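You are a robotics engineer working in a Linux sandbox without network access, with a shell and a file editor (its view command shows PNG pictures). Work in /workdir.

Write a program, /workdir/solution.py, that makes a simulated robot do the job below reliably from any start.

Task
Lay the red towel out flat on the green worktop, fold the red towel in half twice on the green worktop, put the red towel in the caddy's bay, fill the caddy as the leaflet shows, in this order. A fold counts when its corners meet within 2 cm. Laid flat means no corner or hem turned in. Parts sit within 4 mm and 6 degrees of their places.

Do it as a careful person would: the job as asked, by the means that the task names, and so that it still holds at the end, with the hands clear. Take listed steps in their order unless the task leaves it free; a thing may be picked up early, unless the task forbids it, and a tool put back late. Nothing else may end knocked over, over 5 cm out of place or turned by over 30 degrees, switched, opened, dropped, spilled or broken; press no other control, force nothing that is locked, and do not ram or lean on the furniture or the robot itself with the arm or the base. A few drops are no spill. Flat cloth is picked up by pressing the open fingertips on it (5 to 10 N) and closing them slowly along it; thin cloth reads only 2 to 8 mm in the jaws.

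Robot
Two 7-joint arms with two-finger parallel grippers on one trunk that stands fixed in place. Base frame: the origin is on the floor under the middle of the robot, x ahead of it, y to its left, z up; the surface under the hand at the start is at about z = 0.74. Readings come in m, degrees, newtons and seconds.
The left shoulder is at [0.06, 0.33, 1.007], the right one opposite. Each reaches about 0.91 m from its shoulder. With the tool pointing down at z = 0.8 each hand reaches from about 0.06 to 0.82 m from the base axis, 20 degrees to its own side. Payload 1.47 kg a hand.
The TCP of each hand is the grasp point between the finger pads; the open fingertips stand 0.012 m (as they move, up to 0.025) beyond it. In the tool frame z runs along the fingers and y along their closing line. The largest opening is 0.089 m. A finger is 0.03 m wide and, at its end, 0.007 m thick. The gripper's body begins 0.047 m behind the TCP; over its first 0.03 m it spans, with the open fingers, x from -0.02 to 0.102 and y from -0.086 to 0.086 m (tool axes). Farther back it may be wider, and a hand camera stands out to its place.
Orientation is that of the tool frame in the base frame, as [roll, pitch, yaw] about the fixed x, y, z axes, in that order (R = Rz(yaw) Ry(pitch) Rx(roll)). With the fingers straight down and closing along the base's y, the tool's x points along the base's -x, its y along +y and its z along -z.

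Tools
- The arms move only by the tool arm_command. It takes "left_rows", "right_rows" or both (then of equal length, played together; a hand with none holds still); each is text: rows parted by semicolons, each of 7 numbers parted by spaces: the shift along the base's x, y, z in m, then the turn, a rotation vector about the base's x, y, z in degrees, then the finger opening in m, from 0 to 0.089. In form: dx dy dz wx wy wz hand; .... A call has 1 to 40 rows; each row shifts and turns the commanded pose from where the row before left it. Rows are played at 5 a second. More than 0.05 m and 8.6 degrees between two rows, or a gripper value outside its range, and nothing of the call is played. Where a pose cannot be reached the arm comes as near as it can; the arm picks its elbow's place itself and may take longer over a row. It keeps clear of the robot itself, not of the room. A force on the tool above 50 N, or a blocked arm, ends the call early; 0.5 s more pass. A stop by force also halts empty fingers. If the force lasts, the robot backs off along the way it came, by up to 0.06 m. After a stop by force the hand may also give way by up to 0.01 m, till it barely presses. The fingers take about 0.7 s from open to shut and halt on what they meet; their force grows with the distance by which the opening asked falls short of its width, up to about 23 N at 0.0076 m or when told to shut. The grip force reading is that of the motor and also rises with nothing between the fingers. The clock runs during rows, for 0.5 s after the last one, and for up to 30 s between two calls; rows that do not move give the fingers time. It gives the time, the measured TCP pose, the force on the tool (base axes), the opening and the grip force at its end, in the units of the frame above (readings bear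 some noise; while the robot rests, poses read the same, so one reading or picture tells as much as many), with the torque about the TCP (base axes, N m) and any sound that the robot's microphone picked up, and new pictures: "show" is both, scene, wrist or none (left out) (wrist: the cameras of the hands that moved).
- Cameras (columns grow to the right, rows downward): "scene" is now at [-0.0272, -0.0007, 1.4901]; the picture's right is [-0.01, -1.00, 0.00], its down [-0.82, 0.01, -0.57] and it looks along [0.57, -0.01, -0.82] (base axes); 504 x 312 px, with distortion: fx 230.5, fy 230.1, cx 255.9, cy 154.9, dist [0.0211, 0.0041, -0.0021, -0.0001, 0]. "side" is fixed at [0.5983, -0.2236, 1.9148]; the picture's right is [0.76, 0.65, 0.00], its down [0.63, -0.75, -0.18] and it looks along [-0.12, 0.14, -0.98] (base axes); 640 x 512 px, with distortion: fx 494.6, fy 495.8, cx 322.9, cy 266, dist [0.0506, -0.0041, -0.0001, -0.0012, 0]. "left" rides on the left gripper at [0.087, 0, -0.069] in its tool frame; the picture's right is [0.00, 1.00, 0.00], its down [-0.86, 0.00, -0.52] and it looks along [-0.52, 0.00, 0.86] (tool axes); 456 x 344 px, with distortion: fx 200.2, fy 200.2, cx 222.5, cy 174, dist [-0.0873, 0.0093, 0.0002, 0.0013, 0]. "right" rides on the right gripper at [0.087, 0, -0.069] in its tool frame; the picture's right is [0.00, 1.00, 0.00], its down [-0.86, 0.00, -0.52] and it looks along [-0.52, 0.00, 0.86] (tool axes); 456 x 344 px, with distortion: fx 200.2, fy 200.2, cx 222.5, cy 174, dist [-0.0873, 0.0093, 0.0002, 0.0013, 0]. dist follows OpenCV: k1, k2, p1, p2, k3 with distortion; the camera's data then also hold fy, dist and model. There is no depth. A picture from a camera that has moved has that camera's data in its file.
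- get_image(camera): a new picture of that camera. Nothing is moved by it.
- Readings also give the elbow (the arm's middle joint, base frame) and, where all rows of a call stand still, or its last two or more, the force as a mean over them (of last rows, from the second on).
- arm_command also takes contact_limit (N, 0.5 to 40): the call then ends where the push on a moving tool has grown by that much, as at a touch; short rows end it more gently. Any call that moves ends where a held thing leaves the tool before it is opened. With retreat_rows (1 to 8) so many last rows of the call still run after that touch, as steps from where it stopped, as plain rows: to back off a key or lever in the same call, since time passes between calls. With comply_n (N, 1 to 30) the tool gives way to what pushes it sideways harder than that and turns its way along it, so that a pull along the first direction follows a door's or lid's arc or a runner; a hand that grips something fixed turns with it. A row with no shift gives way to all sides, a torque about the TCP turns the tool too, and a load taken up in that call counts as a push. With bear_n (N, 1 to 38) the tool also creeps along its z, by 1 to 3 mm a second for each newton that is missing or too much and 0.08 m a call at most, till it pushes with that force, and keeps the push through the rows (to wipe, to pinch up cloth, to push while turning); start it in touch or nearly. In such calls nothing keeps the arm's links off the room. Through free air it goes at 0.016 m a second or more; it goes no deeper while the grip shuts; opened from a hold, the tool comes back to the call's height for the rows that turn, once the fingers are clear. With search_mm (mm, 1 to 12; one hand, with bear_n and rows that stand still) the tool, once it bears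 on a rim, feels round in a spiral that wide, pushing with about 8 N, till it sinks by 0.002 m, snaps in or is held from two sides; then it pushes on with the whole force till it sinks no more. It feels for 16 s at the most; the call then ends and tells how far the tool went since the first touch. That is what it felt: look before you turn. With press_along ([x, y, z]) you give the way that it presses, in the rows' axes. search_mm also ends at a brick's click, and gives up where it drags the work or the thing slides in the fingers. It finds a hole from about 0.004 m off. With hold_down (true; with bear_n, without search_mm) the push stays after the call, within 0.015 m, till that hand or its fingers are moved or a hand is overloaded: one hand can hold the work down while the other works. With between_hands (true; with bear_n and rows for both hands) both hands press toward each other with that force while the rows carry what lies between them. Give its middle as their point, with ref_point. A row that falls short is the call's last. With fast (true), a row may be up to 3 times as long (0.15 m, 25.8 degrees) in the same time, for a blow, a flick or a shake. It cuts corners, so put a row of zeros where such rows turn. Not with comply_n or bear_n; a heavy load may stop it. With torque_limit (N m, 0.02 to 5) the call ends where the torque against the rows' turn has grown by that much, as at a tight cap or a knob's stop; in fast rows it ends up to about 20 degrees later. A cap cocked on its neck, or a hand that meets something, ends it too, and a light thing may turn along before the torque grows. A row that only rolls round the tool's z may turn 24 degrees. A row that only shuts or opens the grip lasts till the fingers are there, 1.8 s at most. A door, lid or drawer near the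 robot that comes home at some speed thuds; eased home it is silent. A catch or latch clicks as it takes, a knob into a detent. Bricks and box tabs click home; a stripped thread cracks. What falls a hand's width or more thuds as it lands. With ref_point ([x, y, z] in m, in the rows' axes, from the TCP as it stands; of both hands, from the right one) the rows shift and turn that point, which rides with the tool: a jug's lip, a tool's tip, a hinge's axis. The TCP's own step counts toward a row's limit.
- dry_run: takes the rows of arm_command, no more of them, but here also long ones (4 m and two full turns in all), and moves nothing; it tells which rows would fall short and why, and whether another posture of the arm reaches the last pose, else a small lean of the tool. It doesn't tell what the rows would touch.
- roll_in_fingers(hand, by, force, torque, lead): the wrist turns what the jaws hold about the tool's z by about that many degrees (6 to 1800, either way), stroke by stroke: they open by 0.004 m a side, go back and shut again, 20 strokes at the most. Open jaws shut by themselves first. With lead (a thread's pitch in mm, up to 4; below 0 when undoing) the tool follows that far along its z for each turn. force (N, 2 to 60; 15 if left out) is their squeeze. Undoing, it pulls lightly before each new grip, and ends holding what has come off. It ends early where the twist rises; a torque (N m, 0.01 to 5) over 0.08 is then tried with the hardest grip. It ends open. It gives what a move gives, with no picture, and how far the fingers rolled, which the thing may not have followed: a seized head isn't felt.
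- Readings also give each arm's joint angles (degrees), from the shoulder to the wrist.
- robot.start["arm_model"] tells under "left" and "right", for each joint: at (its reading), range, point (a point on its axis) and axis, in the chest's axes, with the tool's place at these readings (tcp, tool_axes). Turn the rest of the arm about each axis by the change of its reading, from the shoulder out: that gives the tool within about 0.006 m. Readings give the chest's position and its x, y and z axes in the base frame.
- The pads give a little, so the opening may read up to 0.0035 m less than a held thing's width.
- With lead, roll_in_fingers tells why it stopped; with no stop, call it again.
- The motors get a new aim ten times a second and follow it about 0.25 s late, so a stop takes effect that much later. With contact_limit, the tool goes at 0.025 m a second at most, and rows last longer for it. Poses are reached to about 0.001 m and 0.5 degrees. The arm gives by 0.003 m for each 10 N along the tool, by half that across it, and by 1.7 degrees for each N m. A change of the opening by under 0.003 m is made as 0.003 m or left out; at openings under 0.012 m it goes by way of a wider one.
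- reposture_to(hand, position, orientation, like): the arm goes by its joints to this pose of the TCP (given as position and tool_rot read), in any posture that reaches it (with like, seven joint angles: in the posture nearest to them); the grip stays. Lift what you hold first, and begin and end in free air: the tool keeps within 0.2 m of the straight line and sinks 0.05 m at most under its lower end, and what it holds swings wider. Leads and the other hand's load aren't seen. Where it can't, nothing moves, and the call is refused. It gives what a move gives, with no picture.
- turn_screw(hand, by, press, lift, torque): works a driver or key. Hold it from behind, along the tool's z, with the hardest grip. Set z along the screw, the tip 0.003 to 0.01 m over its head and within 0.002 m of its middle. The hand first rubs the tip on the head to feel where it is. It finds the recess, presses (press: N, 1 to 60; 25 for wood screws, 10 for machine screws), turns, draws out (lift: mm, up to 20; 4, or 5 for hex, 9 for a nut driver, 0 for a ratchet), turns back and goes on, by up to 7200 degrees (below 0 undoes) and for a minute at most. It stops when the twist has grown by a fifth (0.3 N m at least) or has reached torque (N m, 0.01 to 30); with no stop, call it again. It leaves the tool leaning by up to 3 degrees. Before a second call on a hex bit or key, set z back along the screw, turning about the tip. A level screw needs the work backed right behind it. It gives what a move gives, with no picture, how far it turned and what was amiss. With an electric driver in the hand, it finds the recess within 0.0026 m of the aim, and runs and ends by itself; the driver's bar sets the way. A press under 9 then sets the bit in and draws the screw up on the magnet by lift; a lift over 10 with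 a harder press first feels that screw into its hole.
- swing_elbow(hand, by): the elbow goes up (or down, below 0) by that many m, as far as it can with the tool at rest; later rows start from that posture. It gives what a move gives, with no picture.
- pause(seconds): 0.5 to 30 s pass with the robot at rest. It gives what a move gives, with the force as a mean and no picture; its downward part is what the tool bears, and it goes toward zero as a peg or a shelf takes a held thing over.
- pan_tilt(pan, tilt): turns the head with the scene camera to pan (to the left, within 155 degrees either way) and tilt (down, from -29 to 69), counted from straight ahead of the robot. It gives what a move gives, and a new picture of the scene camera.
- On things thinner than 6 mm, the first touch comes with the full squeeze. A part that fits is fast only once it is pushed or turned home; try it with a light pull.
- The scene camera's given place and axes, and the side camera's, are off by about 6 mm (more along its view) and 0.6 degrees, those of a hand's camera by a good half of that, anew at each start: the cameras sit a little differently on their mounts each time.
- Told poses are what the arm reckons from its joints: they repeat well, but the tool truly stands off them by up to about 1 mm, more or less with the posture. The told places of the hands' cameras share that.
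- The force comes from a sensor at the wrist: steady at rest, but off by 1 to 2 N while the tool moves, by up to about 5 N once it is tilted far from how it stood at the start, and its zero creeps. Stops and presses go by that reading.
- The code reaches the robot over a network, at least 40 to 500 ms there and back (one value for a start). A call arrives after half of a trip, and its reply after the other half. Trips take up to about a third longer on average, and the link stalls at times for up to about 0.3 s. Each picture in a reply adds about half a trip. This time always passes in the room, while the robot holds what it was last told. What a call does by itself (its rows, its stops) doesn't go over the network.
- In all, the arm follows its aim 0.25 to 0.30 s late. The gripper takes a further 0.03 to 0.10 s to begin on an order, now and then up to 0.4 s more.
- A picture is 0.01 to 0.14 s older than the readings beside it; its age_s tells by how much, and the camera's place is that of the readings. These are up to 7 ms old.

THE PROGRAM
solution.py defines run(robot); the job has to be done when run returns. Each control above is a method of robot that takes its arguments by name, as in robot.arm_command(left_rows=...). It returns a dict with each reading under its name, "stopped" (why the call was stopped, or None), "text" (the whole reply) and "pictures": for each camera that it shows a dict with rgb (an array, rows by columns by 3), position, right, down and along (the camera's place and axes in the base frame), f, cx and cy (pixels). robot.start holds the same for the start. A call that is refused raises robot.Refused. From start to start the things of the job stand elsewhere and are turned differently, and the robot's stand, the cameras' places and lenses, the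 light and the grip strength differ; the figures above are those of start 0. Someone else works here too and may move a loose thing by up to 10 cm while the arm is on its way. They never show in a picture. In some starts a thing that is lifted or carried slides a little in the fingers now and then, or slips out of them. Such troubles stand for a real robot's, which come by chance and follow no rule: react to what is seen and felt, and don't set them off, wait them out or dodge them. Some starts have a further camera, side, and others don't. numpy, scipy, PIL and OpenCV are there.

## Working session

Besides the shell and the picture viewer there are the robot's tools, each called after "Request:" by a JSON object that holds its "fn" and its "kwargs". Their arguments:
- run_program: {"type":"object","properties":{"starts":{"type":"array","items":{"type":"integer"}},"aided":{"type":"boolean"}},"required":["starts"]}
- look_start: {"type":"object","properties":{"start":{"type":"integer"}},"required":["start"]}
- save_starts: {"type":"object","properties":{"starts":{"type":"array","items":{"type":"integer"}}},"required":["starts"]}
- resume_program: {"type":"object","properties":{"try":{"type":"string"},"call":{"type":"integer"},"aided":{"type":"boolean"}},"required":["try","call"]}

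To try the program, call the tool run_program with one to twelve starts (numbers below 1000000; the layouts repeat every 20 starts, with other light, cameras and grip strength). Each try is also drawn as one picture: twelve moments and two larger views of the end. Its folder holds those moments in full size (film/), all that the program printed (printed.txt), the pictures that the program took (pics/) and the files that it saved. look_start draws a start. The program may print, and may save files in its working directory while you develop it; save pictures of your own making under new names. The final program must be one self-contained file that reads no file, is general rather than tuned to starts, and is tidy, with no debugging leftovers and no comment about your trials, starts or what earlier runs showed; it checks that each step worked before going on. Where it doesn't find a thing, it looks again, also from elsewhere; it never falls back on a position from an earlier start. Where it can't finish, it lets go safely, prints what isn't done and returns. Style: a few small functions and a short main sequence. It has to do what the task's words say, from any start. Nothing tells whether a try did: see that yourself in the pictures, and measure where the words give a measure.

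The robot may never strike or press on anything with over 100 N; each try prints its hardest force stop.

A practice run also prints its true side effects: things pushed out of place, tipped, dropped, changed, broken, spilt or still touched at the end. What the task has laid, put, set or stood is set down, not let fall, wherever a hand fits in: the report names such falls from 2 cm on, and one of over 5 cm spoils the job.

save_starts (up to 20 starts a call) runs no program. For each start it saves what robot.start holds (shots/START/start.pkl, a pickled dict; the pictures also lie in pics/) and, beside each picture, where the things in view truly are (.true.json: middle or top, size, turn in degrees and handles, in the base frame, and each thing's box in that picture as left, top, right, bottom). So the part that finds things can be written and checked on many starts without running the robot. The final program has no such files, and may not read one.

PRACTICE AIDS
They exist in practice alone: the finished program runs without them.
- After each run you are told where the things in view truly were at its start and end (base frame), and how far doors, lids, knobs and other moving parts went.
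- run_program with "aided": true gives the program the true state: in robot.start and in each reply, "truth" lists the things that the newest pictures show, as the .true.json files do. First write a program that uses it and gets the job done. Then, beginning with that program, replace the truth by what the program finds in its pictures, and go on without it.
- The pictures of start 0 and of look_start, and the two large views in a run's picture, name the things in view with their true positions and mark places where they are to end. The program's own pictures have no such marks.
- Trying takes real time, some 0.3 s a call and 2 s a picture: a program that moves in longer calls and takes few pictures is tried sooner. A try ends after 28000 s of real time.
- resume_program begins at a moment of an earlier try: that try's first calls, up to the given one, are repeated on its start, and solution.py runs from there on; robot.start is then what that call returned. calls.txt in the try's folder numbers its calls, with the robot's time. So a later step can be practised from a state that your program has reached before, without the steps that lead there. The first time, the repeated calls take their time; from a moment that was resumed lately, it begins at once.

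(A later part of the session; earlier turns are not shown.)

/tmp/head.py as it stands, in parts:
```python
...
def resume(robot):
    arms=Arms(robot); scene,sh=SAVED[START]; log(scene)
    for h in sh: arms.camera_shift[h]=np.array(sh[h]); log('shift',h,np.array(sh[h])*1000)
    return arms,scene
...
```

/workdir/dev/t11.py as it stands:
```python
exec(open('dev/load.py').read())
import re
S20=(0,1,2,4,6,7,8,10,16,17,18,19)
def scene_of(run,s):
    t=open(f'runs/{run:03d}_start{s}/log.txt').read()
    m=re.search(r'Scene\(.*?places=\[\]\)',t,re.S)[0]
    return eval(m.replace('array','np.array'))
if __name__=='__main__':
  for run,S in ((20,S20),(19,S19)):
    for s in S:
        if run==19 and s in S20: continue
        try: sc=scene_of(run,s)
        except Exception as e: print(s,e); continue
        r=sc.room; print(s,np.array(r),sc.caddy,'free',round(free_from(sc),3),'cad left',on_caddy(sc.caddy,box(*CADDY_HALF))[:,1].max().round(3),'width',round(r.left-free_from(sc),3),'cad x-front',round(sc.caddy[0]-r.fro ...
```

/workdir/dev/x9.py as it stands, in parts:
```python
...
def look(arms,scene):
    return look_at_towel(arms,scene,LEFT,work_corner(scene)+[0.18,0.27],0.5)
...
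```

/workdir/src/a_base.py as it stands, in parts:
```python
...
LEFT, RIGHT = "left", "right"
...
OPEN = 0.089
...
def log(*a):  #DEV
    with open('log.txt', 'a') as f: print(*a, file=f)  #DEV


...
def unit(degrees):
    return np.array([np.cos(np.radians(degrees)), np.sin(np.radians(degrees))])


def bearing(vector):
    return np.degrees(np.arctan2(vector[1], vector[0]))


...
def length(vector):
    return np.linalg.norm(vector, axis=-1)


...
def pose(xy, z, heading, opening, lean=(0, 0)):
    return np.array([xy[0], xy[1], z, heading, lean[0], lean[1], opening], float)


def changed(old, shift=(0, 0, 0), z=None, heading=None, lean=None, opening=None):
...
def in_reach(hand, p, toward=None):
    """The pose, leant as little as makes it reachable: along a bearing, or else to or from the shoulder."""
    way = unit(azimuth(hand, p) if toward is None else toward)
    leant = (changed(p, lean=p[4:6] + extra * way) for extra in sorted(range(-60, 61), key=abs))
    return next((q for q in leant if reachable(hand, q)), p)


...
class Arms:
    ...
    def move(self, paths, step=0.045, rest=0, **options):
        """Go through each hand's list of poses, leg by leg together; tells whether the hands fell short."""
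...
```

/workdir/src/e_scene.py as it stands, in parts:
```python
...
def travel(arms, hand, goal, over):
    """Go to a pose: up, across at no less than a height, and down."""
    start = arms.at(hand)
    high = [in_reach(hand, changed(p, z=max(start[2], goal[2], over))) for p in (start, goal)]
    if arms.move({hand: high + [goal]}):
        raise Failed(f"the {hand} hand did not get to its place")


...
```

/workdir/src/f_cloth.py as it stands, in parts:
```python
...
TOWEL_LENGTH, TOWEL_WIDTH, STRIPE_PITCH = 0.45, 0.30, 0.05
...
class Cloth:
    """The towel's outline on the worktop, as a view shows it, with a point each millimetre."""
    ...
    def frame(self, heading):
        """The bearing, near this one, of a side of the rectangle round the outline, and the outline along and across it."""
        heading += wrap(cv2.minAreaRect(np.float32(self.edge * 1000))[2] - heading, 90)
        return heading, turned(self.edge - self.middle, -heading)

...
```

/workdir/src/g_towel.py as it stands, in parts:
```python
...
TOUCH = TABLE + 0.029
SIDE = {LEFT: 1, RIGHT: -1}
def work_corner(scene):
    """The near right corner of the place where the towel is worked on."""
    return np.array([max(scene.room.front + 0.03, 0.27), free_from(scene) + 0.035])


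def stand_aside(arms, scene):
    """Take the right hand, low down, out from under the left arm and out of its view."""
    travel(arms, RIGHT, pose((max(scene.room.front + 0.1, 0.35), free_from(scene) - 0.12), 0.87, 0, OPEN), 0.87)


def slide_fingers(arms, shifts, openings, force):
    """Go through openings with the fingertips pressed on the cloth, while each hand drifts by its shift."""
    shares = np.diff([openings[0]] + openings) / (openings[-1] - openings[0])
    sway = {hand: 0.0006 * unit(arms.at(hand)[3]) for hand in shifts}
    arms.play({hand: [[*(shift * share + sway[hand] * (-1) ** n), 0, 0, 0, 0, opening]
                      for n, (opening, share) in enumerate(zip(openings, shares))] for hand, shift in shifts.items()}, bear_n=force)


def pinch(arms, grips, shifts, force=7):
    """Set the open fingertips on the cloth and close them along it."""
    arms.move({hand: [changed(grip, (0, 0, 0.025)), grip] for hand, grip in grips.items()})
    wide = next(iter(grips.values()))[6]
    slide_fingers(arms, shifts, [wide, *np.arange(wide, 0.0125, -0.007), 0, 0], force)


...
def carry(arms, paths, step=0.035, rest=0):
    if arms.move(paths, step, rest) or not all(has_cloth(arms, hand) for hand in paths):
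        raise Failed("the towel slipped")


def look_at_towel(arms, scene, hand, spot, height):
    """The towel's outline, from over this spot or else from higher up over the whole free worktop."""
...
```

```bash
cd /workdir; cat src/h_fill.py; cat dev/x10.py; cat dev/mk.sh dev/mkr.sh; ls dev; cat dev/t22.py; cat dev/pv.py
```

```text
# ---------------------------------------------------------------- filling the caddy

OVER_ITEMS = 0.95


def survey_items(arms, room, index):
    """The caddy and the condiments, looking on from further places until the one that is due is found."""
    spots = [(0.17, 0.45, 0), (0.2, 0.2, 0), (0.2, 0.33, 90), (0.12, 0.3, 0), (0.22, 0.7, 0)]
    views = []
    for x, y, heading in spots:
        views.append(look_from(arms, RIGHT, (room.front + x, room.right + y), 0.44, heading))
        if len(views) < 2:
            continue
        caddy = locate_caddy(arms, room, views, range(index, 4))
        done = [(item, Place(np.append(hole, HOLE_FLOOR), UP)) for item, hole in zip(LEAFLET_ORDER[:index], on_caddy(caddy, HOLES))]
        loose = [(item, find_item(views[-2:], room, caddy, item)) for item in LEAFLET_ORDER[index:]]
        if loose[0][1]:
            return Scene(room, caddy, done + [pair for pair in loose if pair[1]])
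    raise Failed(f"the {LEAFLET_ORDER[index].name} was not found")


def best_grip(scene, item, xy, z, liked):
    """The pose for the fingers round a standing item whose heading leaves the hand the most room."""
    poses = [pose(xy, z + item.grip, heading, 2 * item.radius + 0.022) for heading in range(-180, 190, 10)]
    return max((p for p in poses if wrist_allows(RIGHT, p)),
               key=lambda p: min(clearance(scene, p, but=item), 0.03) - 3e-5 * abs(p[3] - liked))


def aim_at_hole(arms, scene, index, seat):
    """The seating pose, corrected by a close look at the hole, or None if the hole is not there."""
    travel(arms, RIGHT, changed(seat, z=OVER_ITEMS, opening=OPEN), OVER_ITEMS)
    plan = Plan(arms.look(RIGHT), seat[:2] - 0.06, seat[:2] + 0.06, RIM, 0.0005)
    hole = seat[:2]
    for margin in (0.005, 0.0012):
        hole = climb(lambda xy: hole_contrast(plan, xy, index, margin), hole, margin)
    log('hole', hole, hole - seat[:2], hole_contrast(plan, hole, index, 0.002))  #DEV
    return changed(seat, hole - seat[:2]) if hole_contrast(plan, hole, index, 0.002) > 7 else None


def pick_up(arms, scene, item, grip):
    """Look once more from right above, then take hold; tells whether the item is held."""
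    travel(arms, RIGHT, changed(grip, z=grip[2] + 0.1 + 0.156 - item.height, opening=OPEN), OVER_ITEMS)
    place = find_item([arms.look(RIGHT)], scene.room, scene.caddy, item, grip[:2])
    if place is None or length(place.foot[:2] - grip[:2]) > 0.012:
        return False
    grip = changed(grip, place.foot[:2] - grip[:2])
    arms.move({RIGHT: [changed(grip, (0, 0, 0.06))]})
    return close_on(arms, item, grip)


def close_on(arms, item, grip):
    arms.move({RIGHT: [grip]}, step=0.01, contact_limit=6)
    if arms.at(RIGHT)[2] > grip[2] + 0.006:
        return False
    arms.move({RIGHT: [changed(arms.at(RIGHT), opening=0)]}, rest=1)
    return holds(arms, item)


def holds(arms, item):
    return 1.4 * item.radius < arms.width(RIGHT) < 2 * item.radius + 0.004


def carrying_path(scene, item, start, goal):
    """The shortest way that keeps clear of the other things and over the worktop; a high one if no low one does."""
    def room_along(path):
        poses = np.vstack([np.linspace(a, b, 8) for a, b in zip([start] + path, path)])
        return min(min(clearance(scene, p, item, item), p[0] - scene.room.front - 0.025) for p in poses)

    middle = (start + goal) / 2
    detours = sorted(grid((-0.12, -0.12), (0.13, 0.13), 0.04).reshape(-1, 2), key=length)
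    paths = [[changed(middle, d, heading=h), goal] for d in detours for h in (middle[3], goal[3], start[3])]
    least = min(0.008, room_along([start]), clearance(scene, goal, item, item)) - 0.001
    high = [changed(p, z=HOLE_FLOOR + 0.17 + item.grip) for p in (start, goal)] + [goal]
    return next((path for path in paths if room_along(path) > least), high)


def lower_into_hole(arms, item, seat):
    """Lower the held item till it rests, feeling for the hole if it meets the rim; tells whether it is in."""
    def inside():
        return holds(arms, item) and arms.at(RIGHT)[2] < seat[2] + 0.02

    arms.move({RIGHT: [changed(seat, (0, 0, 0.034))]})
    arms.move({RIGHT: [changed(seat, (0, 0, -0.004))]}, step=0.008, contact_limit=4)
    if holds(arms, item) and not inside():
        arms.play({RIGHT: [[0] * 7] * 3}, bear_n=8, search_mm=5)
    if inside() and arms.at(RIGHT)[2] > seat[2] + 0.003:
        arms.move({RIGHT: [changed(arms.at(RIGHT), z=seat[2] - 0.002)]}, step=0.008, contact_limit=8)
    return inside()


def let_go(arms, item):
    here = changed(arms.at(RIGHT), opening=2 * item.radius + 0.022)
    arms.move({RIGHT: [here]}, rest=2)
    arms.move({RIGHT: [changed(here, -0.07 * attitude(here).apply(UP))]}, step=0.025)


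def set_down(arms, item, p):
    """Put the held item on what lies under a pose."""
    if not arms.move({RIGHT: [changed(p, (0, 0, 0.025))]}, step=0.02):
        arms.move({RIGHT: [changed(p, (0, 0, -0.008))]}, step=0.008, contact_limit=3)
    let_go(arms, item)


def move_to_hole(arms, scene, index):
    """One go at taking a standing item to its hole; tells whether it was set in."""
    item, place = scene.places[index]
    seat = best_grip(scene, item, on_caddy(scene.caddy, HOLES[index]), HOLE_FLOOR, 110)
    seat = aim_at_hole(arms, scene, index, seat)
    if seat is None or not pick_up(arms, scene, item, best_grip(scene, item, place.foot, place.foot[2], seat[3])):
        let_go(arms, item)
        return False
    taken, seat = arms.at(RIGHT), changed(seat, opening=0)
    start, goal = (changed(p, z=RIM + 0.012 + item.grip) for p in (taken, seat))
    path = carrying_path(scene, item, start, goal)
    log('path', np.array(path)[:, :4].round(3).tolist())  #DEV
    arms.move({RIGHT: [start] + path}, step=0.02)
    seated = holds(arms, item) and lower_into_hole(arms, item, seat)
    if seated or not holds(arms, item):
        let_go(arms, item)
    else:
        arms.move({RIGHT: path[::-1] + [start]}, step=0.02)
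        set_down(arms, item, taken)
    return seated


def stand_up(arms, scene, index):
    """Take a lying item by its middle, tip it upright and set it on the free part of the worktop."""
    item, place = scene.places[index]
    way = place.axis[:2]
    heading = azimuth(RIGHT, place.foot) + np.clip(wrap(bearing(way) - azimuth(RIGHT, place.foot)), -168, 168)
    grips = [(pose(place.foot[:2] + way * (up + 0.008), place.foot[2] + 0.008, heading, 2 * item.radius + 0.02, -way * lean), up, lean)
             for lean in (28, 18) for up in item.height * np.array([0.5, 0.4, 0.6])]
    grip, up, lean = max(grips, key=lambda g: min(clearance(scene, g[0], but=item), 0.015))
    log('stand_up', grip, clearance(scene, grip, but=item))  #DEV
    if clearance(scene, grip, but=item) < -0.01:
        raise Failed(f"the {item.name} lies where the hand does not fit")
    travel(arms, RIGHT, changed(grip, (0, 0, 0.05)), 1.0)
    if not close_on(arms, item, grip):
        return let_go(arms, item)
    spot = np.array([max(scene.room.front + 0.16, 0.44), free_from(scene) + 0.07])
    facing = azimuth(RIGHT, spot)
    upright = pose(spot, TABLE + up + 0.008, facing, 0, unit(facing) * (90 - lean))
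    lifted = changed(grip, z=1.0, opening=0)
    over = pose(spot, 1.0, facing, 0, -unit(facing) * lean)
    arms.move({RIGHT: [lifted, changed(over, lean=(0, 0)), changed(over, z=0.88, lean=(0, 0)), changed(upright, z=0.88)]}, step=0.03)
    set_down(arms, item, upright) if holds(arms, item) else let_go(arms, item)


def is_seated(scene, index):
    item, place = scene.places[index]
    return place.axis[2] > 0.5 and length(place.foot[:2] - on_caddy(scene.caddy, HOLES[index])) < 0.006


def fill_hole(arms, room, index):
    for _ in range(8):
        scene = survey_items(arms, room, index)
        item, place = scene.places[index]
        log('fill', item.name, place, arms.things.get(item.name, {}).get('centre'), scene.caddy)  #DEV
        if place.axis[2] < 0.5:
            stand_up(arms, scene, index)
        elif is_seated(scene, index) or move_to_hole(arms, scene, index):
            return
    raise Failed(f"the {item.name} did not go into its hole")
import re
TRY,START=map(int,re.findall(r'(\d+)_start(\d+)',os.getcwd())[0])
def SNAP(arms,tag=''):
    r=arms.robot.get_image(camera='scene'); arms.n+=1
    cv2.imwrite(f'h{arms.n:03d}.png',r['pictures']['scene']['rgb'][...,::-1])
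    for t in r.get('truth') or []:
        if t['name']=='red towel': log(f'#{arms.n} snap',np.round(np.array(t['own_corners'])*1000).astype(int).tolist())
def post(arms,scene,st,what):
    h,loc=st.frame(0); lo=np.percentile(loc,8,axis=0); hi=np.percentile(loc,92,axis=0)
    P=lambda x,y:st.middle+turned([x,y],h)
    if what=='iron': pts=[P(lo[0]+0.006,lo[1]+0.02),P(lo[0]+0.004,lo[1]+0.02)]
    if what=='pull': pts=[P(lo[0]+0.008,(lo[1]+hi[1])/2-0.03),P(lo[0]-0.04,(lo[1]+hi[1])/2-0.03)]
    if what=='mid': pts=[P(hi[0]-0.04,lo[1]+0.03),P(hi[0]-0.09,lo[1]+0.03)]
    if what=='push': pts=[P(hi[0]+0.025,lo[1]+0.018),P(hi[0]-0.02,lo[1]+0.018)]
    ps=[over_tips(in_reach(RIGHT,pose(p,TOUCH+0.005,h-90,0))) for p in pts]
    drag(arms,{RIGHT:ps})
    st=look_at_towel(arms,scene,RIGHT,st.middle,0.3); log('stack',what); return st
def run(robot):
    arms=Arms(robot); k=sorted(ORDER).index(START)
    try:
        scene=get_ready(arms); log(scene)
        for h in REST: calibrate(arms,scene,h)
        c=lay_flat(arms,scene)
        st=fold_twice(arms,scene,c,(0.075,0.088,0.065)[k%3],0.004); log('stack',(0.075,0.088,0.065)[k%3])
        for what in (('iron','pull','push'),('pull','mid','push'),('mid','iron','push'),('push','iron','mid'))[k//3]: st=post(arms,scene,st,what)
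    except Failed as e: print(e); log('FAILED',e); let_towel_go(arms,scene)
ORDER=[20,21,23,24,25,26,28,29,30,32,34,35]
# mk.sh main.py : dev build;  mk.sh : final build
cd /workdir
if [ -n "$1" ]; then cat src/[a-y]_*.py $1 > solution.py; else cat src/[a-z]_*.py | grep -v '#DEV' > solution.py; fi
python3 -m py_compile solution.py && wc -l solution.py
# mkr.sh run main.py : build with the scenes of an earlier run, for resume_program
python3 - "$1" > /tmp/head.py <<'P'
import sys,glob,re
print('SAVED={')
for d in sorted(glob.glob(f'runs/{int(sys.argv[1]):03d}_start*')):
    t=open(d+'/log.txt').read(); m=re.search(r'Scene\(.*?places=\[\]\)',t,re.S)
    if not m: continue
    sh={h:[float(x)/1000 for x in v.split()] for h,v in re.findall(r'shift (\w+) \[(.*?)\]',t)}
    print(d.split('start')[1],':(',' '.join(m[0].replace('array','np.array').split()),',',sh,'),')
print('''}
import re
TRY,START=map(int,re.findall(r'(\\d+)_start(\\d+)',os.getcwd())[0])
def resume(robot):
    arms=Arms(robot); scene,sh=SAVED[START]; log(scene)
    for h in sh: arms.camera_shift[h]=np.array(sh[h]); log('shift',h,np.array(sh[h])*1000)
    return arms,scene
def HANG(arms):
    r=arms.robot.get_image(camera='scene'); arms.n+=1
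    cv2.imwrite(f'h{arms.n:03d}.png',r['pictures']['scene']['rgb'][...,::-1])''')
P
cat /tmp/head.py "$2" > /tmp/main.py; sh dev/mk.sh /tmp/main.py
crop.py
e1.py
e10.py
e11.py
e12.py
e13.py
e14.py
e15.py
e16.py
e2.py
e3.py
e4.py
e5.py
e6.py
e7.py
e8.py
e9.py
g_towel_022.py
g_towel_025.py
g_towel_029.py
g_towel_031.py
hv.py
lay.py
lg.sh
lib0.py
lib1.py
load.py
mk.sh
mkr.sh
mont.py
pm.py
pv.py
r1.py
sh19.pkl
t1.py
t10.py
t11.py
t12.py
t13.py
t14.py
t15.py
t16.py
t17.py
t18.py
t19.py
t2.py
t20.py
t21.py
t22.py
t23.py
t3.py
t4.py
t5.py
t6.py
t7.py
t8.py
t9.py
v1.py
v2.py
v3.py
v4.py
v5.py
x1.py
x10.py
x2.py
x3.py
x4.py
x5.py
x6.py
x7.py
x8.py
x9.py
zc.py
zoom.py
import sys,re,numpy as np,glob
run=int(sys.argv[1])
for s in sys.argv[2:]:
    L=open(f'runs/{run:03d}_start{s}/log.txt').read().split('\n'); 
    i=[k for k,l in enumerate(L) if l.startswith('doubled')]
    if not i: continue
    c=np.array(eval(re.search(r'(\[\[.*\]\])',L[i[0]-1])[1]))*1.
    o=np.argsort(c[:,0]); near,far=o[:2],o[2:]
    # top layer = the half that lay on the left (lay toward +y puts the right half on top?) told by height
    flat=np.array(eval(re.search(r'(\[\[.*\]\])',[l for l in L[:i[0]-1] if ' look ' in l][-1])[1]))
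    top=lambda p:p[np.argmin(flat[p,1])]; bot=lambda p:p[np.argmax(flat[p,1])]
    order=[top(near),bot(near),bot(far),top(far)]
    rows=[l for l in L[i[0]:] if re.match(r'#\d+ t=',l) and ' L [' in l and ' R [' in l]
    r=np.array(re.search(r' R \[([^\]]*)\]',rows[1])[1].split(),float)*1000
    u=c[order[3]]-c[order[0]]; u=u[:2]/np.linalg.norm(u[:2]); v=np.array([-u[1],u[0]])
    off=lambda a,b:round(float((r[:2]-(c[a,:2]+c[b,:2])/2)@u),1)
    print('==',s,'order',''.join(map(str,order)),'F1 bottom-top near',np.round([(c[order[1]]-c[order[0]])[:2]@w for w in (u,v)]),'far',np.round([(c[order[2]]-c[order[3]])[:2]@w for w in (u,v)]),'pinch off outer',off(order[0],order[3]),'inner',off(order[1],order[2]),'w',[re.findall(r'w(0\.\d+)',l) for l in L[i[0]:] if re.match(r'#\d+ t=',l) and re.search(r'w0\.0[01]',l) and ' L [' in l and ' R [' in l and re.search(r', [4-9]\.\d\]',l)][:3])
    for k,l in enumerate(L[i[0]:]):
        m=re.search(r'(snap|look \w+) (\[\[.*\]\])',l)
        if m:
            c=np.array(eval(m[2]))[order]; d=np.linalg.norm(c[:,None]-c,axis=-1); q=c-np.round(c.mean(0)).astype(int)*[1,1,0]-[0,0,740]
            tag=L[i[0]+k+1][:14] if m[1]!='snap' else 'snap'
            print(f'  {tag:14s} x{q[:,0].tolist()} y{q[:,1].tolist()} z{q[:,2].tolist()} max',int(d.max()))
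        elif l.startswith('FAILED'): print(l[:60])
# pv.py run cols scale hx hy key[@n] starts : plan views of the look that precedes a log line starting with key
exec(open('dev/t12.py').read().split("if __name__=='__main__':\n    ims")[0])
run,cols,sc,hx,hy=int(sys.argv[1]),int(sys.argv[2]),float(sys.argv[3]),float(sys.argv[4]),float(sys.argv[5]); ims=[]
for spec in sys.argv[6:]:
    key,ss=spec.split(':'); key,_,nth=key.partition('@')
    for s in ss.split(','):
        scn=scene_of(run,s); hits=[]; last=None
        for l in open(f'runs/{run:03d}_start{s}/log.txt'):
            m=re.match(r'#(\d+) look',l)
            if m: last=int(m[1])
            if l.startswith(key) and last: hits.append((last,l))
        if key[0].isdigit(): hits=[(int(k),'') for k in key.split('+')]
        if nth: hits=[hits[int(n)] for n in nth.split('+') if -len(hits)<=int(n)<len(hits)]
        for c,l in hits:
            v=ld(run,s,c); cl=Cloth(v,scn); t=v.d['truth'].get('red towel',{})
            mid=(cl.edge.min(0)+cl.edge.max(0))/2
            im=draw(cl,v,t.get('own_corners'),(hx,hy),sc,mid)
            cv2.putText(im,f'{s}:{c} '+re.sub(r'(\.\d{3})\d+',r'\1',l.strip())[:14],(3,14),0,0.45,(0,255,255),1); ims.append(im)
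tile(ims,cols)
```

```bash
cd /workdir; ls runs; nproc; free -g
```

```text
002_start8
003_start0
004_start0
004_start20
005_start0
005_start1
005_start10
005_start4
005_start7
005_start8
006_start0
006_start1
006_start10
006_start4
006_start7
006_start8
007_start0
007_start100
007_start120
007_start140
007_start160
007_start180
007_start20
007_start200
007_start220
007_start40
007_start60
007_start80
008_start0
009_start0
010_start0
011_start0
012_start0
013_start0
014_start0
015_start0
016_start0
017_start0
018_start0
019_start11
019_start12
019_start13
019_start14
019_start15
019_start17
019_start18
019_start2
019_start3
019_start5
019_start6
019_start9
020_start0
020_start1
020_start10
020_start16
020_start17
020_start18
020_start19
020_start2
020_start4
020_start6
020_start7
020_start8
021_start0
021_start1
021_start11
021_start12
021_start18
021_start2
021_start3
021_start4
021_start5
021_start7
021_start8
021_start9
022_start0
022_start1
022_start12
022_start21
022_start24
022_start240
022_start25
022_start29
022_start32
022_start4
022_start5
022_start9
023_start0
023_start1
023_start16
023_start20
023_start21
023_start29
023_start36
023_start40
023_start41
023_start49
023_start56
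023_start9
024_start0
024_start1
024_start11
024_start12
024_start14
024_start17
024_start18
024_start2
024_start3
024_start4
024_start7
024_start9
025_start0
025_start1
025_start11
025_start13
025_start14
025_start16
025_start17
025_start2
025_start3
025_start4
025_start7
025_start8
026_start13
027_start7
028_start1
029_start20
029_start21
029_start22
029_start23
029_start24
029_start27
029_start31
029_start33
029_start34
029_start36
029_start37
029_start38
030_start22
030_start27
030_start31
030_start33
030_start37
030_start38
030_start42
030_start47
030_start51
030_start53
030_start57
030_start58
031_start20
031_start21
031_start23
031_start24
031_start25
031_start26
031_start28
031_start29
031_start30
031_start32
031_start34
031_start35
2
               total        used        free      shared  buff/cache   available
Mem:               3           0           3           0           0           3
Swap:              0           0           0
```

```bash
cd /workdir
for s in 20 23 24 25 26 28 30 32 34 35; do echo -n "$s: "; grep -B3 '^laid' runs/031_start$s/log.txt | grep -o '^#[0-9]* look' | tail -1 | tr '\n' ' '; grep -o 'Room([^)]*)[^)]*)' runs/031_start$s/log.txt | head -1 | cut -c1-120; done
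python3 - <<'P'
import pickle,glob
f=sorted(glob.glob('runs/031_start20/p*.pkl'))[-1]
d=pickle.load(open(f,'rb')); print(d['truth']['red towel'])
P
grep -n -A1 -B3 '^laid' runs/031_start20/log.txt | cut -c1-200; sed -n 1,3p runs/031_start20/calls.txt | cut -c1-200; cat dev/r1.py | head -30; cat dev/t12.py dev/pm.py dev/hv.py
```

```text
20: #45 look Room(front=np.float64(0.2680000000000001), right=np.float64(-0.6859999999999997)
23: #44 look Room(front=np.float64(0.27200000000000013), right=np.float64(-0.6979999999999997)
24: #33 look Room(front=np.float64(0.16400000000000006), right=np.float64(-0.6819999999999997)
25: #56 look Room(front=np.float64(0.3280000000000002), right=np.float64(-0.7419999999999998)
26: #44 look Room(front=np.float64(0.27200000000000013), right=np.float64(-0.7459999999999998)
28: #44 look Room(front=np.float64(0.3280000000000002), right=np.float64(-0.7939999999999998)
30: #44 look Room(front=np.float64(0.3280000000000002), right=np.float64(-0.7859999999999998)
32: #46 look Room(front=np.float64(0.27200000000000013), right=np.float64(-0.6379999999999997)
34: #44 look Room(front=np.float64(0.2160000000000001), right=np.float64(-0.7379999999999998)
35: #57 look Room(front=np.float64(0.3720000000000002), right=np.float64(-0.7899999999999998)
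{'name': 'red towel', 'centre': [0.473, 0.161, 0.745], 'corners': [[0.382, 0.064, 0.741], [0.531, 0.047, 0.746], [0.557, 0.258, 0.761], [0.416, 0.274, 0.743]], 'top_z': 0.764, 'own_corners': [[0.515, 0.046, 0.741], [0.531, 0.047, 0.746], [0.53, 0.05, 0.744], [0.544, 0.063, 0.743]], 'lies_open': 0.26}
52-#43 t=126.5 (1.4) L [0.457 0.047 0.823] [0 0 0] F[-0.3, 0.2, -0.3] w0.0 j[ 15  16  20 124  -9  41  42] 
53-#44 t=130.5 (4.0) L [0.378 0.286 1.145] [ 0 20  0] F[-0.4, 0.1, 0.0] w0.0888 j[  7 -45   2 131  -2  74   9] 
54-#45 look left [[318, 23, 741], [611, 18, 742], [615, 446, 741], [322, 457, 741]] 0.99
55:laid
56-flat 6.5 [0.296 0.442]
1 3.4 s arm_command
2 8.8 s reposture_to
3 12.9 s reposture_to
def slide(arms,scene,cloth,hand,shift):
    way=bearing(shift); side=cloth.sides(way)[0][1]; xy=side.mean(0)-0.025*unit(way)
    h=turnable(hand,xy,90)
    drag(arms,{hand:(holding(hand,xy,TOUCH,h),holding(hand,xy+shift,TOUCH,h))})
def run(robot):
    arms,scene=resume(robot)
    try:
        span=length(fingertips(arms.at(LEFT))-fingertips(arms.at(RIGHT)))
        lay(arms,scene,span,45,-1); put_down_corners(arms,SIDE)
        c=survey_towel(arms,scene)
        if lies_flat(c): return
        slide(arms,scene,c,LEFT,np.array([0,0.12]))
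        c=look_at_towel(arms, scene, LEFT, work_corner(scene) + [0.18, 0.33], 0.5); lies_flat(c)
        park(arms,LEFT)
        slide(arms,scene,c,RIGHT,np.array([0,-0.12]))
        lies_flat(survey_towel(arms,scene))
    except Failed as e: print(e); log('FAILED',e)
exec(open('dev/t11.py').read().split("if __name__")[0])
def draw(cl,view,truth=None,half=0.22,sc=1.0,centre=None,extra=None):
    p=cl.plan; rows,cols=view.pixels(np.dstack([p.xy,np.full(p.xy.shape[:2],p.z)])).astype(np.float32)
    im=cv2.remap(view.picture['rgb'][...,::-1].copy(),cols,rows,cv2.INTER_CUBIC); im[~p.seen]//=3
    c=lambda xy:tuple(np.int32(p.cells(xy[:2])[::-1]).tolist())
    for e in cl.edge[::3]: cv2.circle(im,c(e),0,(255,255,0),-1)
    if truth is not None:
        for i,o in enumerate(np.array(truth)): cv2.circle(im,c(o),6,(255,0,0) if o[2]<0.745 else (255,0,255),1)
    labs=[]
    for t in cl.tips():
        cv2.line(im,c(t.xy),c(t.xy+unit(t.inward)*0.03),(0,255,255),1); labs.append((t.xy,f'{t.angle:.0f} {t.blunt*1000:.0f} {t.bent*1000:.1f}'))
    if extra: extra(im,c)
    m=np.int32(p.cells(cl.middle if centre is None else centre)); hx,hy=np.int32(np.broadcast_to(half,2)*1000)
    im=cv2.copyMakeBorder(im,400,400,400,400,0)[m[0]+400-hx:m[0]+400+hx,m[1]+400-hy:m[1]+400+hy][::-1,::-1].copy()
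    im=cv2.resize(im,None,fx=sc,fy=sc)
    for xy,s in labs:
        q=(np.array([hx,hy])-(p.cells(xy)-m))*sc
        cv2.putText(im,s,(int(q[1])-30,int(q[0])-6),0,0.4,(255,255,255),1)
    return im
if __name__=='__main__':
    ims=[]
    for s in S20:
        sc=scene_of(20,s); cs=calls(20,s)
        vs=[ld(20,s,c) for c in cs]; vs=[v for v in vs if v.d['hand']=='left'][-3:]
        v=vs[0]; cl=Cloth(v,sc); ims.append(draw(cl,v,v.d['truth']['red towel']['own_corners'],0.2))
    tile(ims,4)
import sys,pickle,cv2,numpy as np,glob
# pm.py out cols scale [x0 y0 x1 y1] run:start,start:call,call ...
out,cols,sc=sys.argv[1],int(sys.argv[2]),float(sys.argv[3]); a=sys.argv[4:]; box=None
if ':' not in a[0]: box=list(map(int,a[:4])); a=a[4:]
ims=[]
for spec in a:
    run,ss,cs=spec.split(':')
    for s in ss.split(','):
        fs=sorted(glob.glob(f'runs/{int(run):03d}_start{s}/p[0-9]*.pkl'))
        for c in cs.split(','):
            f=f'runs/{int(run):03d}_start{s}/p{int(c):03d}.pkl' if c[0] not in 'i' else (fs[int(c[1:])] if len(fs)>int(c[1:]) else '')
            try: im=pickle.load(open(f,'rb'))['pic']['rgb'][...,::-1]
            except Exception: im=np.zeros((344,456,3),np.uint8)
            if box: im=im[box[1]:box[3],box[0]:box[2]]
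            im=cv2.resize(im,None,fx=sc,fy=sc,interpolation=cv2.INTER_CUBIC if sc>1 else cv2.INTER_AREA)
            lab=f'{s}:{f[-7:-4]}'; cv2.putText(im,lab,(3,14),0,0.5,(0,0,0),3); cv2.putText(im,lab,(3,14),0,0.5,(0,255,255),1); ims.append(im)
while len(ims)%cols: ims.append(ims[0]*0)
cv2.imwrite('view/'+out+'.png',np.vstack([np.hstack(ims[i:i+cols]) for i in range(0,len(ims),cols)]))
# hv.py run n starts : hang pictures (first n) of each start
import sys,glob,cv2,numpy as np
run=int(sys.argv[1]); ks=[int(k) for k in sys.argv[2].split('+')]; cols=int(sys.argv[3]); ims=[]
for s in sys.argv[4].split(','):
    fs=sorted(glob.glob(f'runs/{run:03d}_start{s}/h*.png'))
    for k in ks:
        im=cv2.imread(fs[k]) if k<len(fs) else np.zeros((312,504,3),np.uint8)
        im=cv2.resize(im,(504,int(504*im.shape[0]/im.shape[1]))); c=np.zeros((312,504,3),np.uint8); c[:im.shape[0]]=im[:312]
        c=c[20:300,0:340].copy(); cv2.putText(c,f'{s} {fs[k][-8:-4] if k<len(fs) else ""}',(3,14),0,0.5,(0,255,255),1); ims.append(c)
while len(ims)%cols: ims.append(ims[0]*0)
cv2.imwrite('view/a.png',np.vstack([np.hstack(ims[i:i+cols]) for i in range(0,len(ims),cols)]))
```

```bash
cd /workdir; cat > dev/zf.py <<'E'
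def SNAP(arms,tag=''):
    r=arms.robot.get_image(camera='scene'); arms.n+=1
    cv2.imwrite(f'h{arms.n:03d}.png',r['pictures']['scene']['rgb'][...,::-1])
    for t in r.get('truth') or []:
        if t['name']=='red towel': arms.things['red towel']=t; log(f'#{arms.n} snap',np.round(np.array(t['own_corners'])*1000).astype(int).tolist(),tag)
def corner_of(self, way, side):
    tip = self.edge[(self.edge @ (way + side)).argmax()]
    near = self.edge[length(self.edge - tip) < 0.035]
    return way * np.percentile(near @ way, 80) + side * np.percentile(near @ side, 80)
Cloth.corner=corner_of
def true_free(arms, near, n=1):
    c=np.array(arms.things['red towel']['own_corners'])
    d=length(c[:,:2]-near)+3*np.maximum(c[:,2]-0.75,0)
    return c[np.argsort(d)[:n],:2].mean(0)
def fold1(arms, scene, flat, w=0.05, tab=0.01, inset=0.016, land=0.0, force=3.5):
    heading = flat.frame(0)[0]
    way, left = unit(heading), unit(heading + 90)
    grips = {hand: pose(flat.corner(-way, side * left) + way * (tab + w / 2) - side * left * inset, TOUCH + 0.002, heading + side * 90, w)
             for hand, side in SIDE.items()}
    log('grips', grips)
    for hand, z in ((LEFT, 0.86), (RIGHT, 0.83)):
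        travel(arms, hand, changed(grips[hand], z=z), 0.86)
    pinch(arms, grips, dict.fromkeys(grips, way * w / 2))
    SNAP(arms,'pinched')
    span = length(arms.at(LEFT)[:2] - arms.at(RIGHT)[:2])
    hang = TOWEL_WIDTH - tab - w; half = TOWEL_WIDTH / 2
    origin = work_corner(scene) + [0.03, TOWEL_LENGTH / 2]
    def line(s, z): return {hand: pose(origin + [s, side * span / 2], TOUCH + z, side * 90, 0) for hand, side in SIDE.items()}
    def go(legs, step, rest=0): carry(arms, {hand: [leg[hand] for leg in legs] for hand in SIDE}, step, rest)
    go([{hand: changed(arms.at(hand), way * 0.03, z=TOUCH + 0.1) for hand in SIDE}, line(0, hang + 0.012)], 0.03, 3)
    SNAP(arms,'hang')
    go([line(0.01, hang), line(0.04, hang - 0.015), line(half + 0.03, hang - half - 0.005)], 0.025)
    SNAP(arms,'laid')
    go([line(half - 0.01, 0.065), line(tab + w + 0.035, 0.035)], 0.015)
    for hand in SIDE: arms.look(hand)
    free = {hand: true_free(arms, origin + [0.01, side * TOWEL_LENGTH / 2]) for hand, side in SIDE.items()}
    heading = bearing(free[LEFT] - free[RIGHT]) - 90
    way, left = unit(heading), unit(heading + 90)
    mid = (free[LEFT] + free[RIGHT]) / 2 + way * (tab + w)
    goal = {hand: pose(mid + side * left * span / 2, TOUCH + 0.002, heading + side * 90, 0) for hand, side in SIDE.items()}
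    go([{hand: changed(goal[hand], (*(-way * land), 0.018)) for hand in SIDE}], 0.01)
    for hand in SIDE: arms.look(hand)
    go([goal], 0.008)
    for hand in SIDE: arms.look(hand)
    slide_fingers(arms, dict.fromkeys(SIDE, -way * w / 2), [0, 0, 0.013, *np.linspace(0.02, w, int(w / 0.009) + 1)], force)
    arms.move({hand: [changed(arms.at(hand), (0, 0, 0.06), opening=OPEN)] for hand in SIDE}, step=0.03)
    for hand in SIDE: arms.look(hand)
    stand_aside(arms, scene)
    doubled = look_at_towel(arms, scene, LEFT, work_corner(scene) + [0.12, 0.22], 0.4)
    log('doubled')
    return doubled
def fold2(arms, scene, strip, w=0.075, tab=0.012, inset=0.018, lean=0, force=3.5):
    heading = strip.frame(90)[0]
    way, far = unit(heading), unit(heading - 90)
    grip = pose(strip.corner(-way, -far) + far * (tab + w / 2) + way * inset, TOUCH + 0.003, heading - 180, w)
    travel(arms, LEFT, changed(grip, z=0.83), 0.86)
    pinch(arms, {LEFT: grip}, {LEFT: -far * w / 2}, 8)
    SNAP(arms,'pinched')
    hang = TOWEL_LENGTH - inset; half = TOWEL_LENGTH / 2
    origin = work_corner(scene) + [0.05, 0.02]
    def at(s, z, ln=0): return in_reach(LEFT, pose(origin + [0, s], TOUCH + z, -90, 0, ln * unit(-90)), -90)
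    carry(arms, {LEFT: [changed(arms.at(LEFT), way * 0.04, z=TOUCH + 0.15), at(-0.02, hang + 0.01, lean)]}, 0.035, 3)
    SNAP(arms,'hang')
    carry(arms, {LEFT: [at(0, hang - 0.02, lean), at(0.04, hang - 0.045, lean), at(half, hang - half - 0.03, lean)]}, 0.025)
    SNAP(arms,'laid')
    carry(arms, {LEFT: [at(half - 0.07, 0.13, lean * 0.7), at(0.09, 0.06, lean * 0.3)]}, 0.02)
    arms.look(LEFT)
    free = true_free(arms, origin + [-0.01, 0], 2)
    goal = pose(free + [tab, inset], TOUCH + 0.004, -90, 0)
    carry(arms, {LEFT: [changed(goal, (0, 0.015, 0.02))]}, 0.012)
    arms.look(LEFT)
    free = true_free(arms, free, 2)
    goal = pose(free + [tab, inset], TOUCH + 0.004, -90, 0)
    carry(arms, {LEFT: [goal]}, 0.008)
    arms.look(LEFT)
    slide_fingers(arms, {LEFT: unit(0) * w / 2}, [0, 0, 0.013, *np.linspace(0.02, w, int(w / 0.009) + 1)], force)
    arms.move({LEFT: [changed(arms.at(LEFT), (0, 0, 0.06), opening=OPEN)]}, step=0.03)
    arms.look(LEFT)
    stack = look_at_towel(arms, scene, LEFT, free + [0.07, 0.11], 0.28)
    log('stack')
    return stack
E
cat dev/zf.py > dev/r2.py; cat >> dev/r2.py <<'E'
def run(robot):
    arms,scene=resume(robot)
    try:
        flat=Cloth(arms.look(LEFT),scene)
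        fold2(arms,scene,fold1(arms,scene,flat))
    except Failed as e: print(e); log('FAILED',e)
E
sh dev/mkr.sh 31 dev/r2.py
```

```text
1213 solution.py
```

Request:
{"fn": "resume_program", "kwargs": {"try": "031_start20", "call": 45, "aided": true}}

```text
start 20: the program ran to its end; ended at 186 s after 27 calls; force stops 0; side effects: none; picture: runs/032_start20/film.png
truly, at the start (base frame, m): red towel middle [0.486, 0.391, 0.755], its own corners [[0.424, 0.437, 0.741], [0.395, 0.29, 0.742], [0.565, 0.272, 0.741], [0.647, 0.469, 0.741]], 37% lying open; green worktop top [0.56, 0.0, 0.74], turned 90.0 degrees; caddy's bay top [0.453, -0.216, 0.746], turned -96.0 degrees; barbecue caddy middle [0.45, -0.25, 0.757], turned -96.0 degrees; ketchup bottle middle [0.454, -0.467, 0.818], turned -83.0 degrees; mustard bottle middle [0.458, -0.546, 0.818], turned -80.0 degrees; salt pot middle [0.379, -0.552, 0.781], turned 153.0 degrees; pepper pot middle [0.361, -0.473, 0.781], turned -17.0 degrees; leaflet middle [0.729, -0.312, 0.873], turned -90.0 degrees
truly, at the end (base frame, m): red towel middle [0.41, 0.228, 0.744], its own corners [[0.377, 0.01, 0.742], [0.328, 0.012, 0.741], [0.328, 0.44, 0.745], [0.344, 0.441, 0.743]], 51% lying open; green worktop top [0.56, 0.0, 0.74], turned 90.0 degrees; caddy's bay top [0.453, -0.216, 0.746], turned -96.0 degrees; barbecue caddy middle [0.45, -0.25, 0.757], turned -96.0 degrees; ketchup bottle middle [0.454, -0.467, 0.818], turned -83.0 degrees; mustard bottle middle [0.458, -0.546, 0.818], turned -80.0 degrees; salt pot middle [0.379, -0.552, 0.781], turned 153.0 degrees; pepper pot middle [0.361, -0.473, 0.781], turned -17.0 degrees; leaflet middle [0.729, -0.312, 0.873],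 turned -90.0 degrees
the left hand did not get to its place
```

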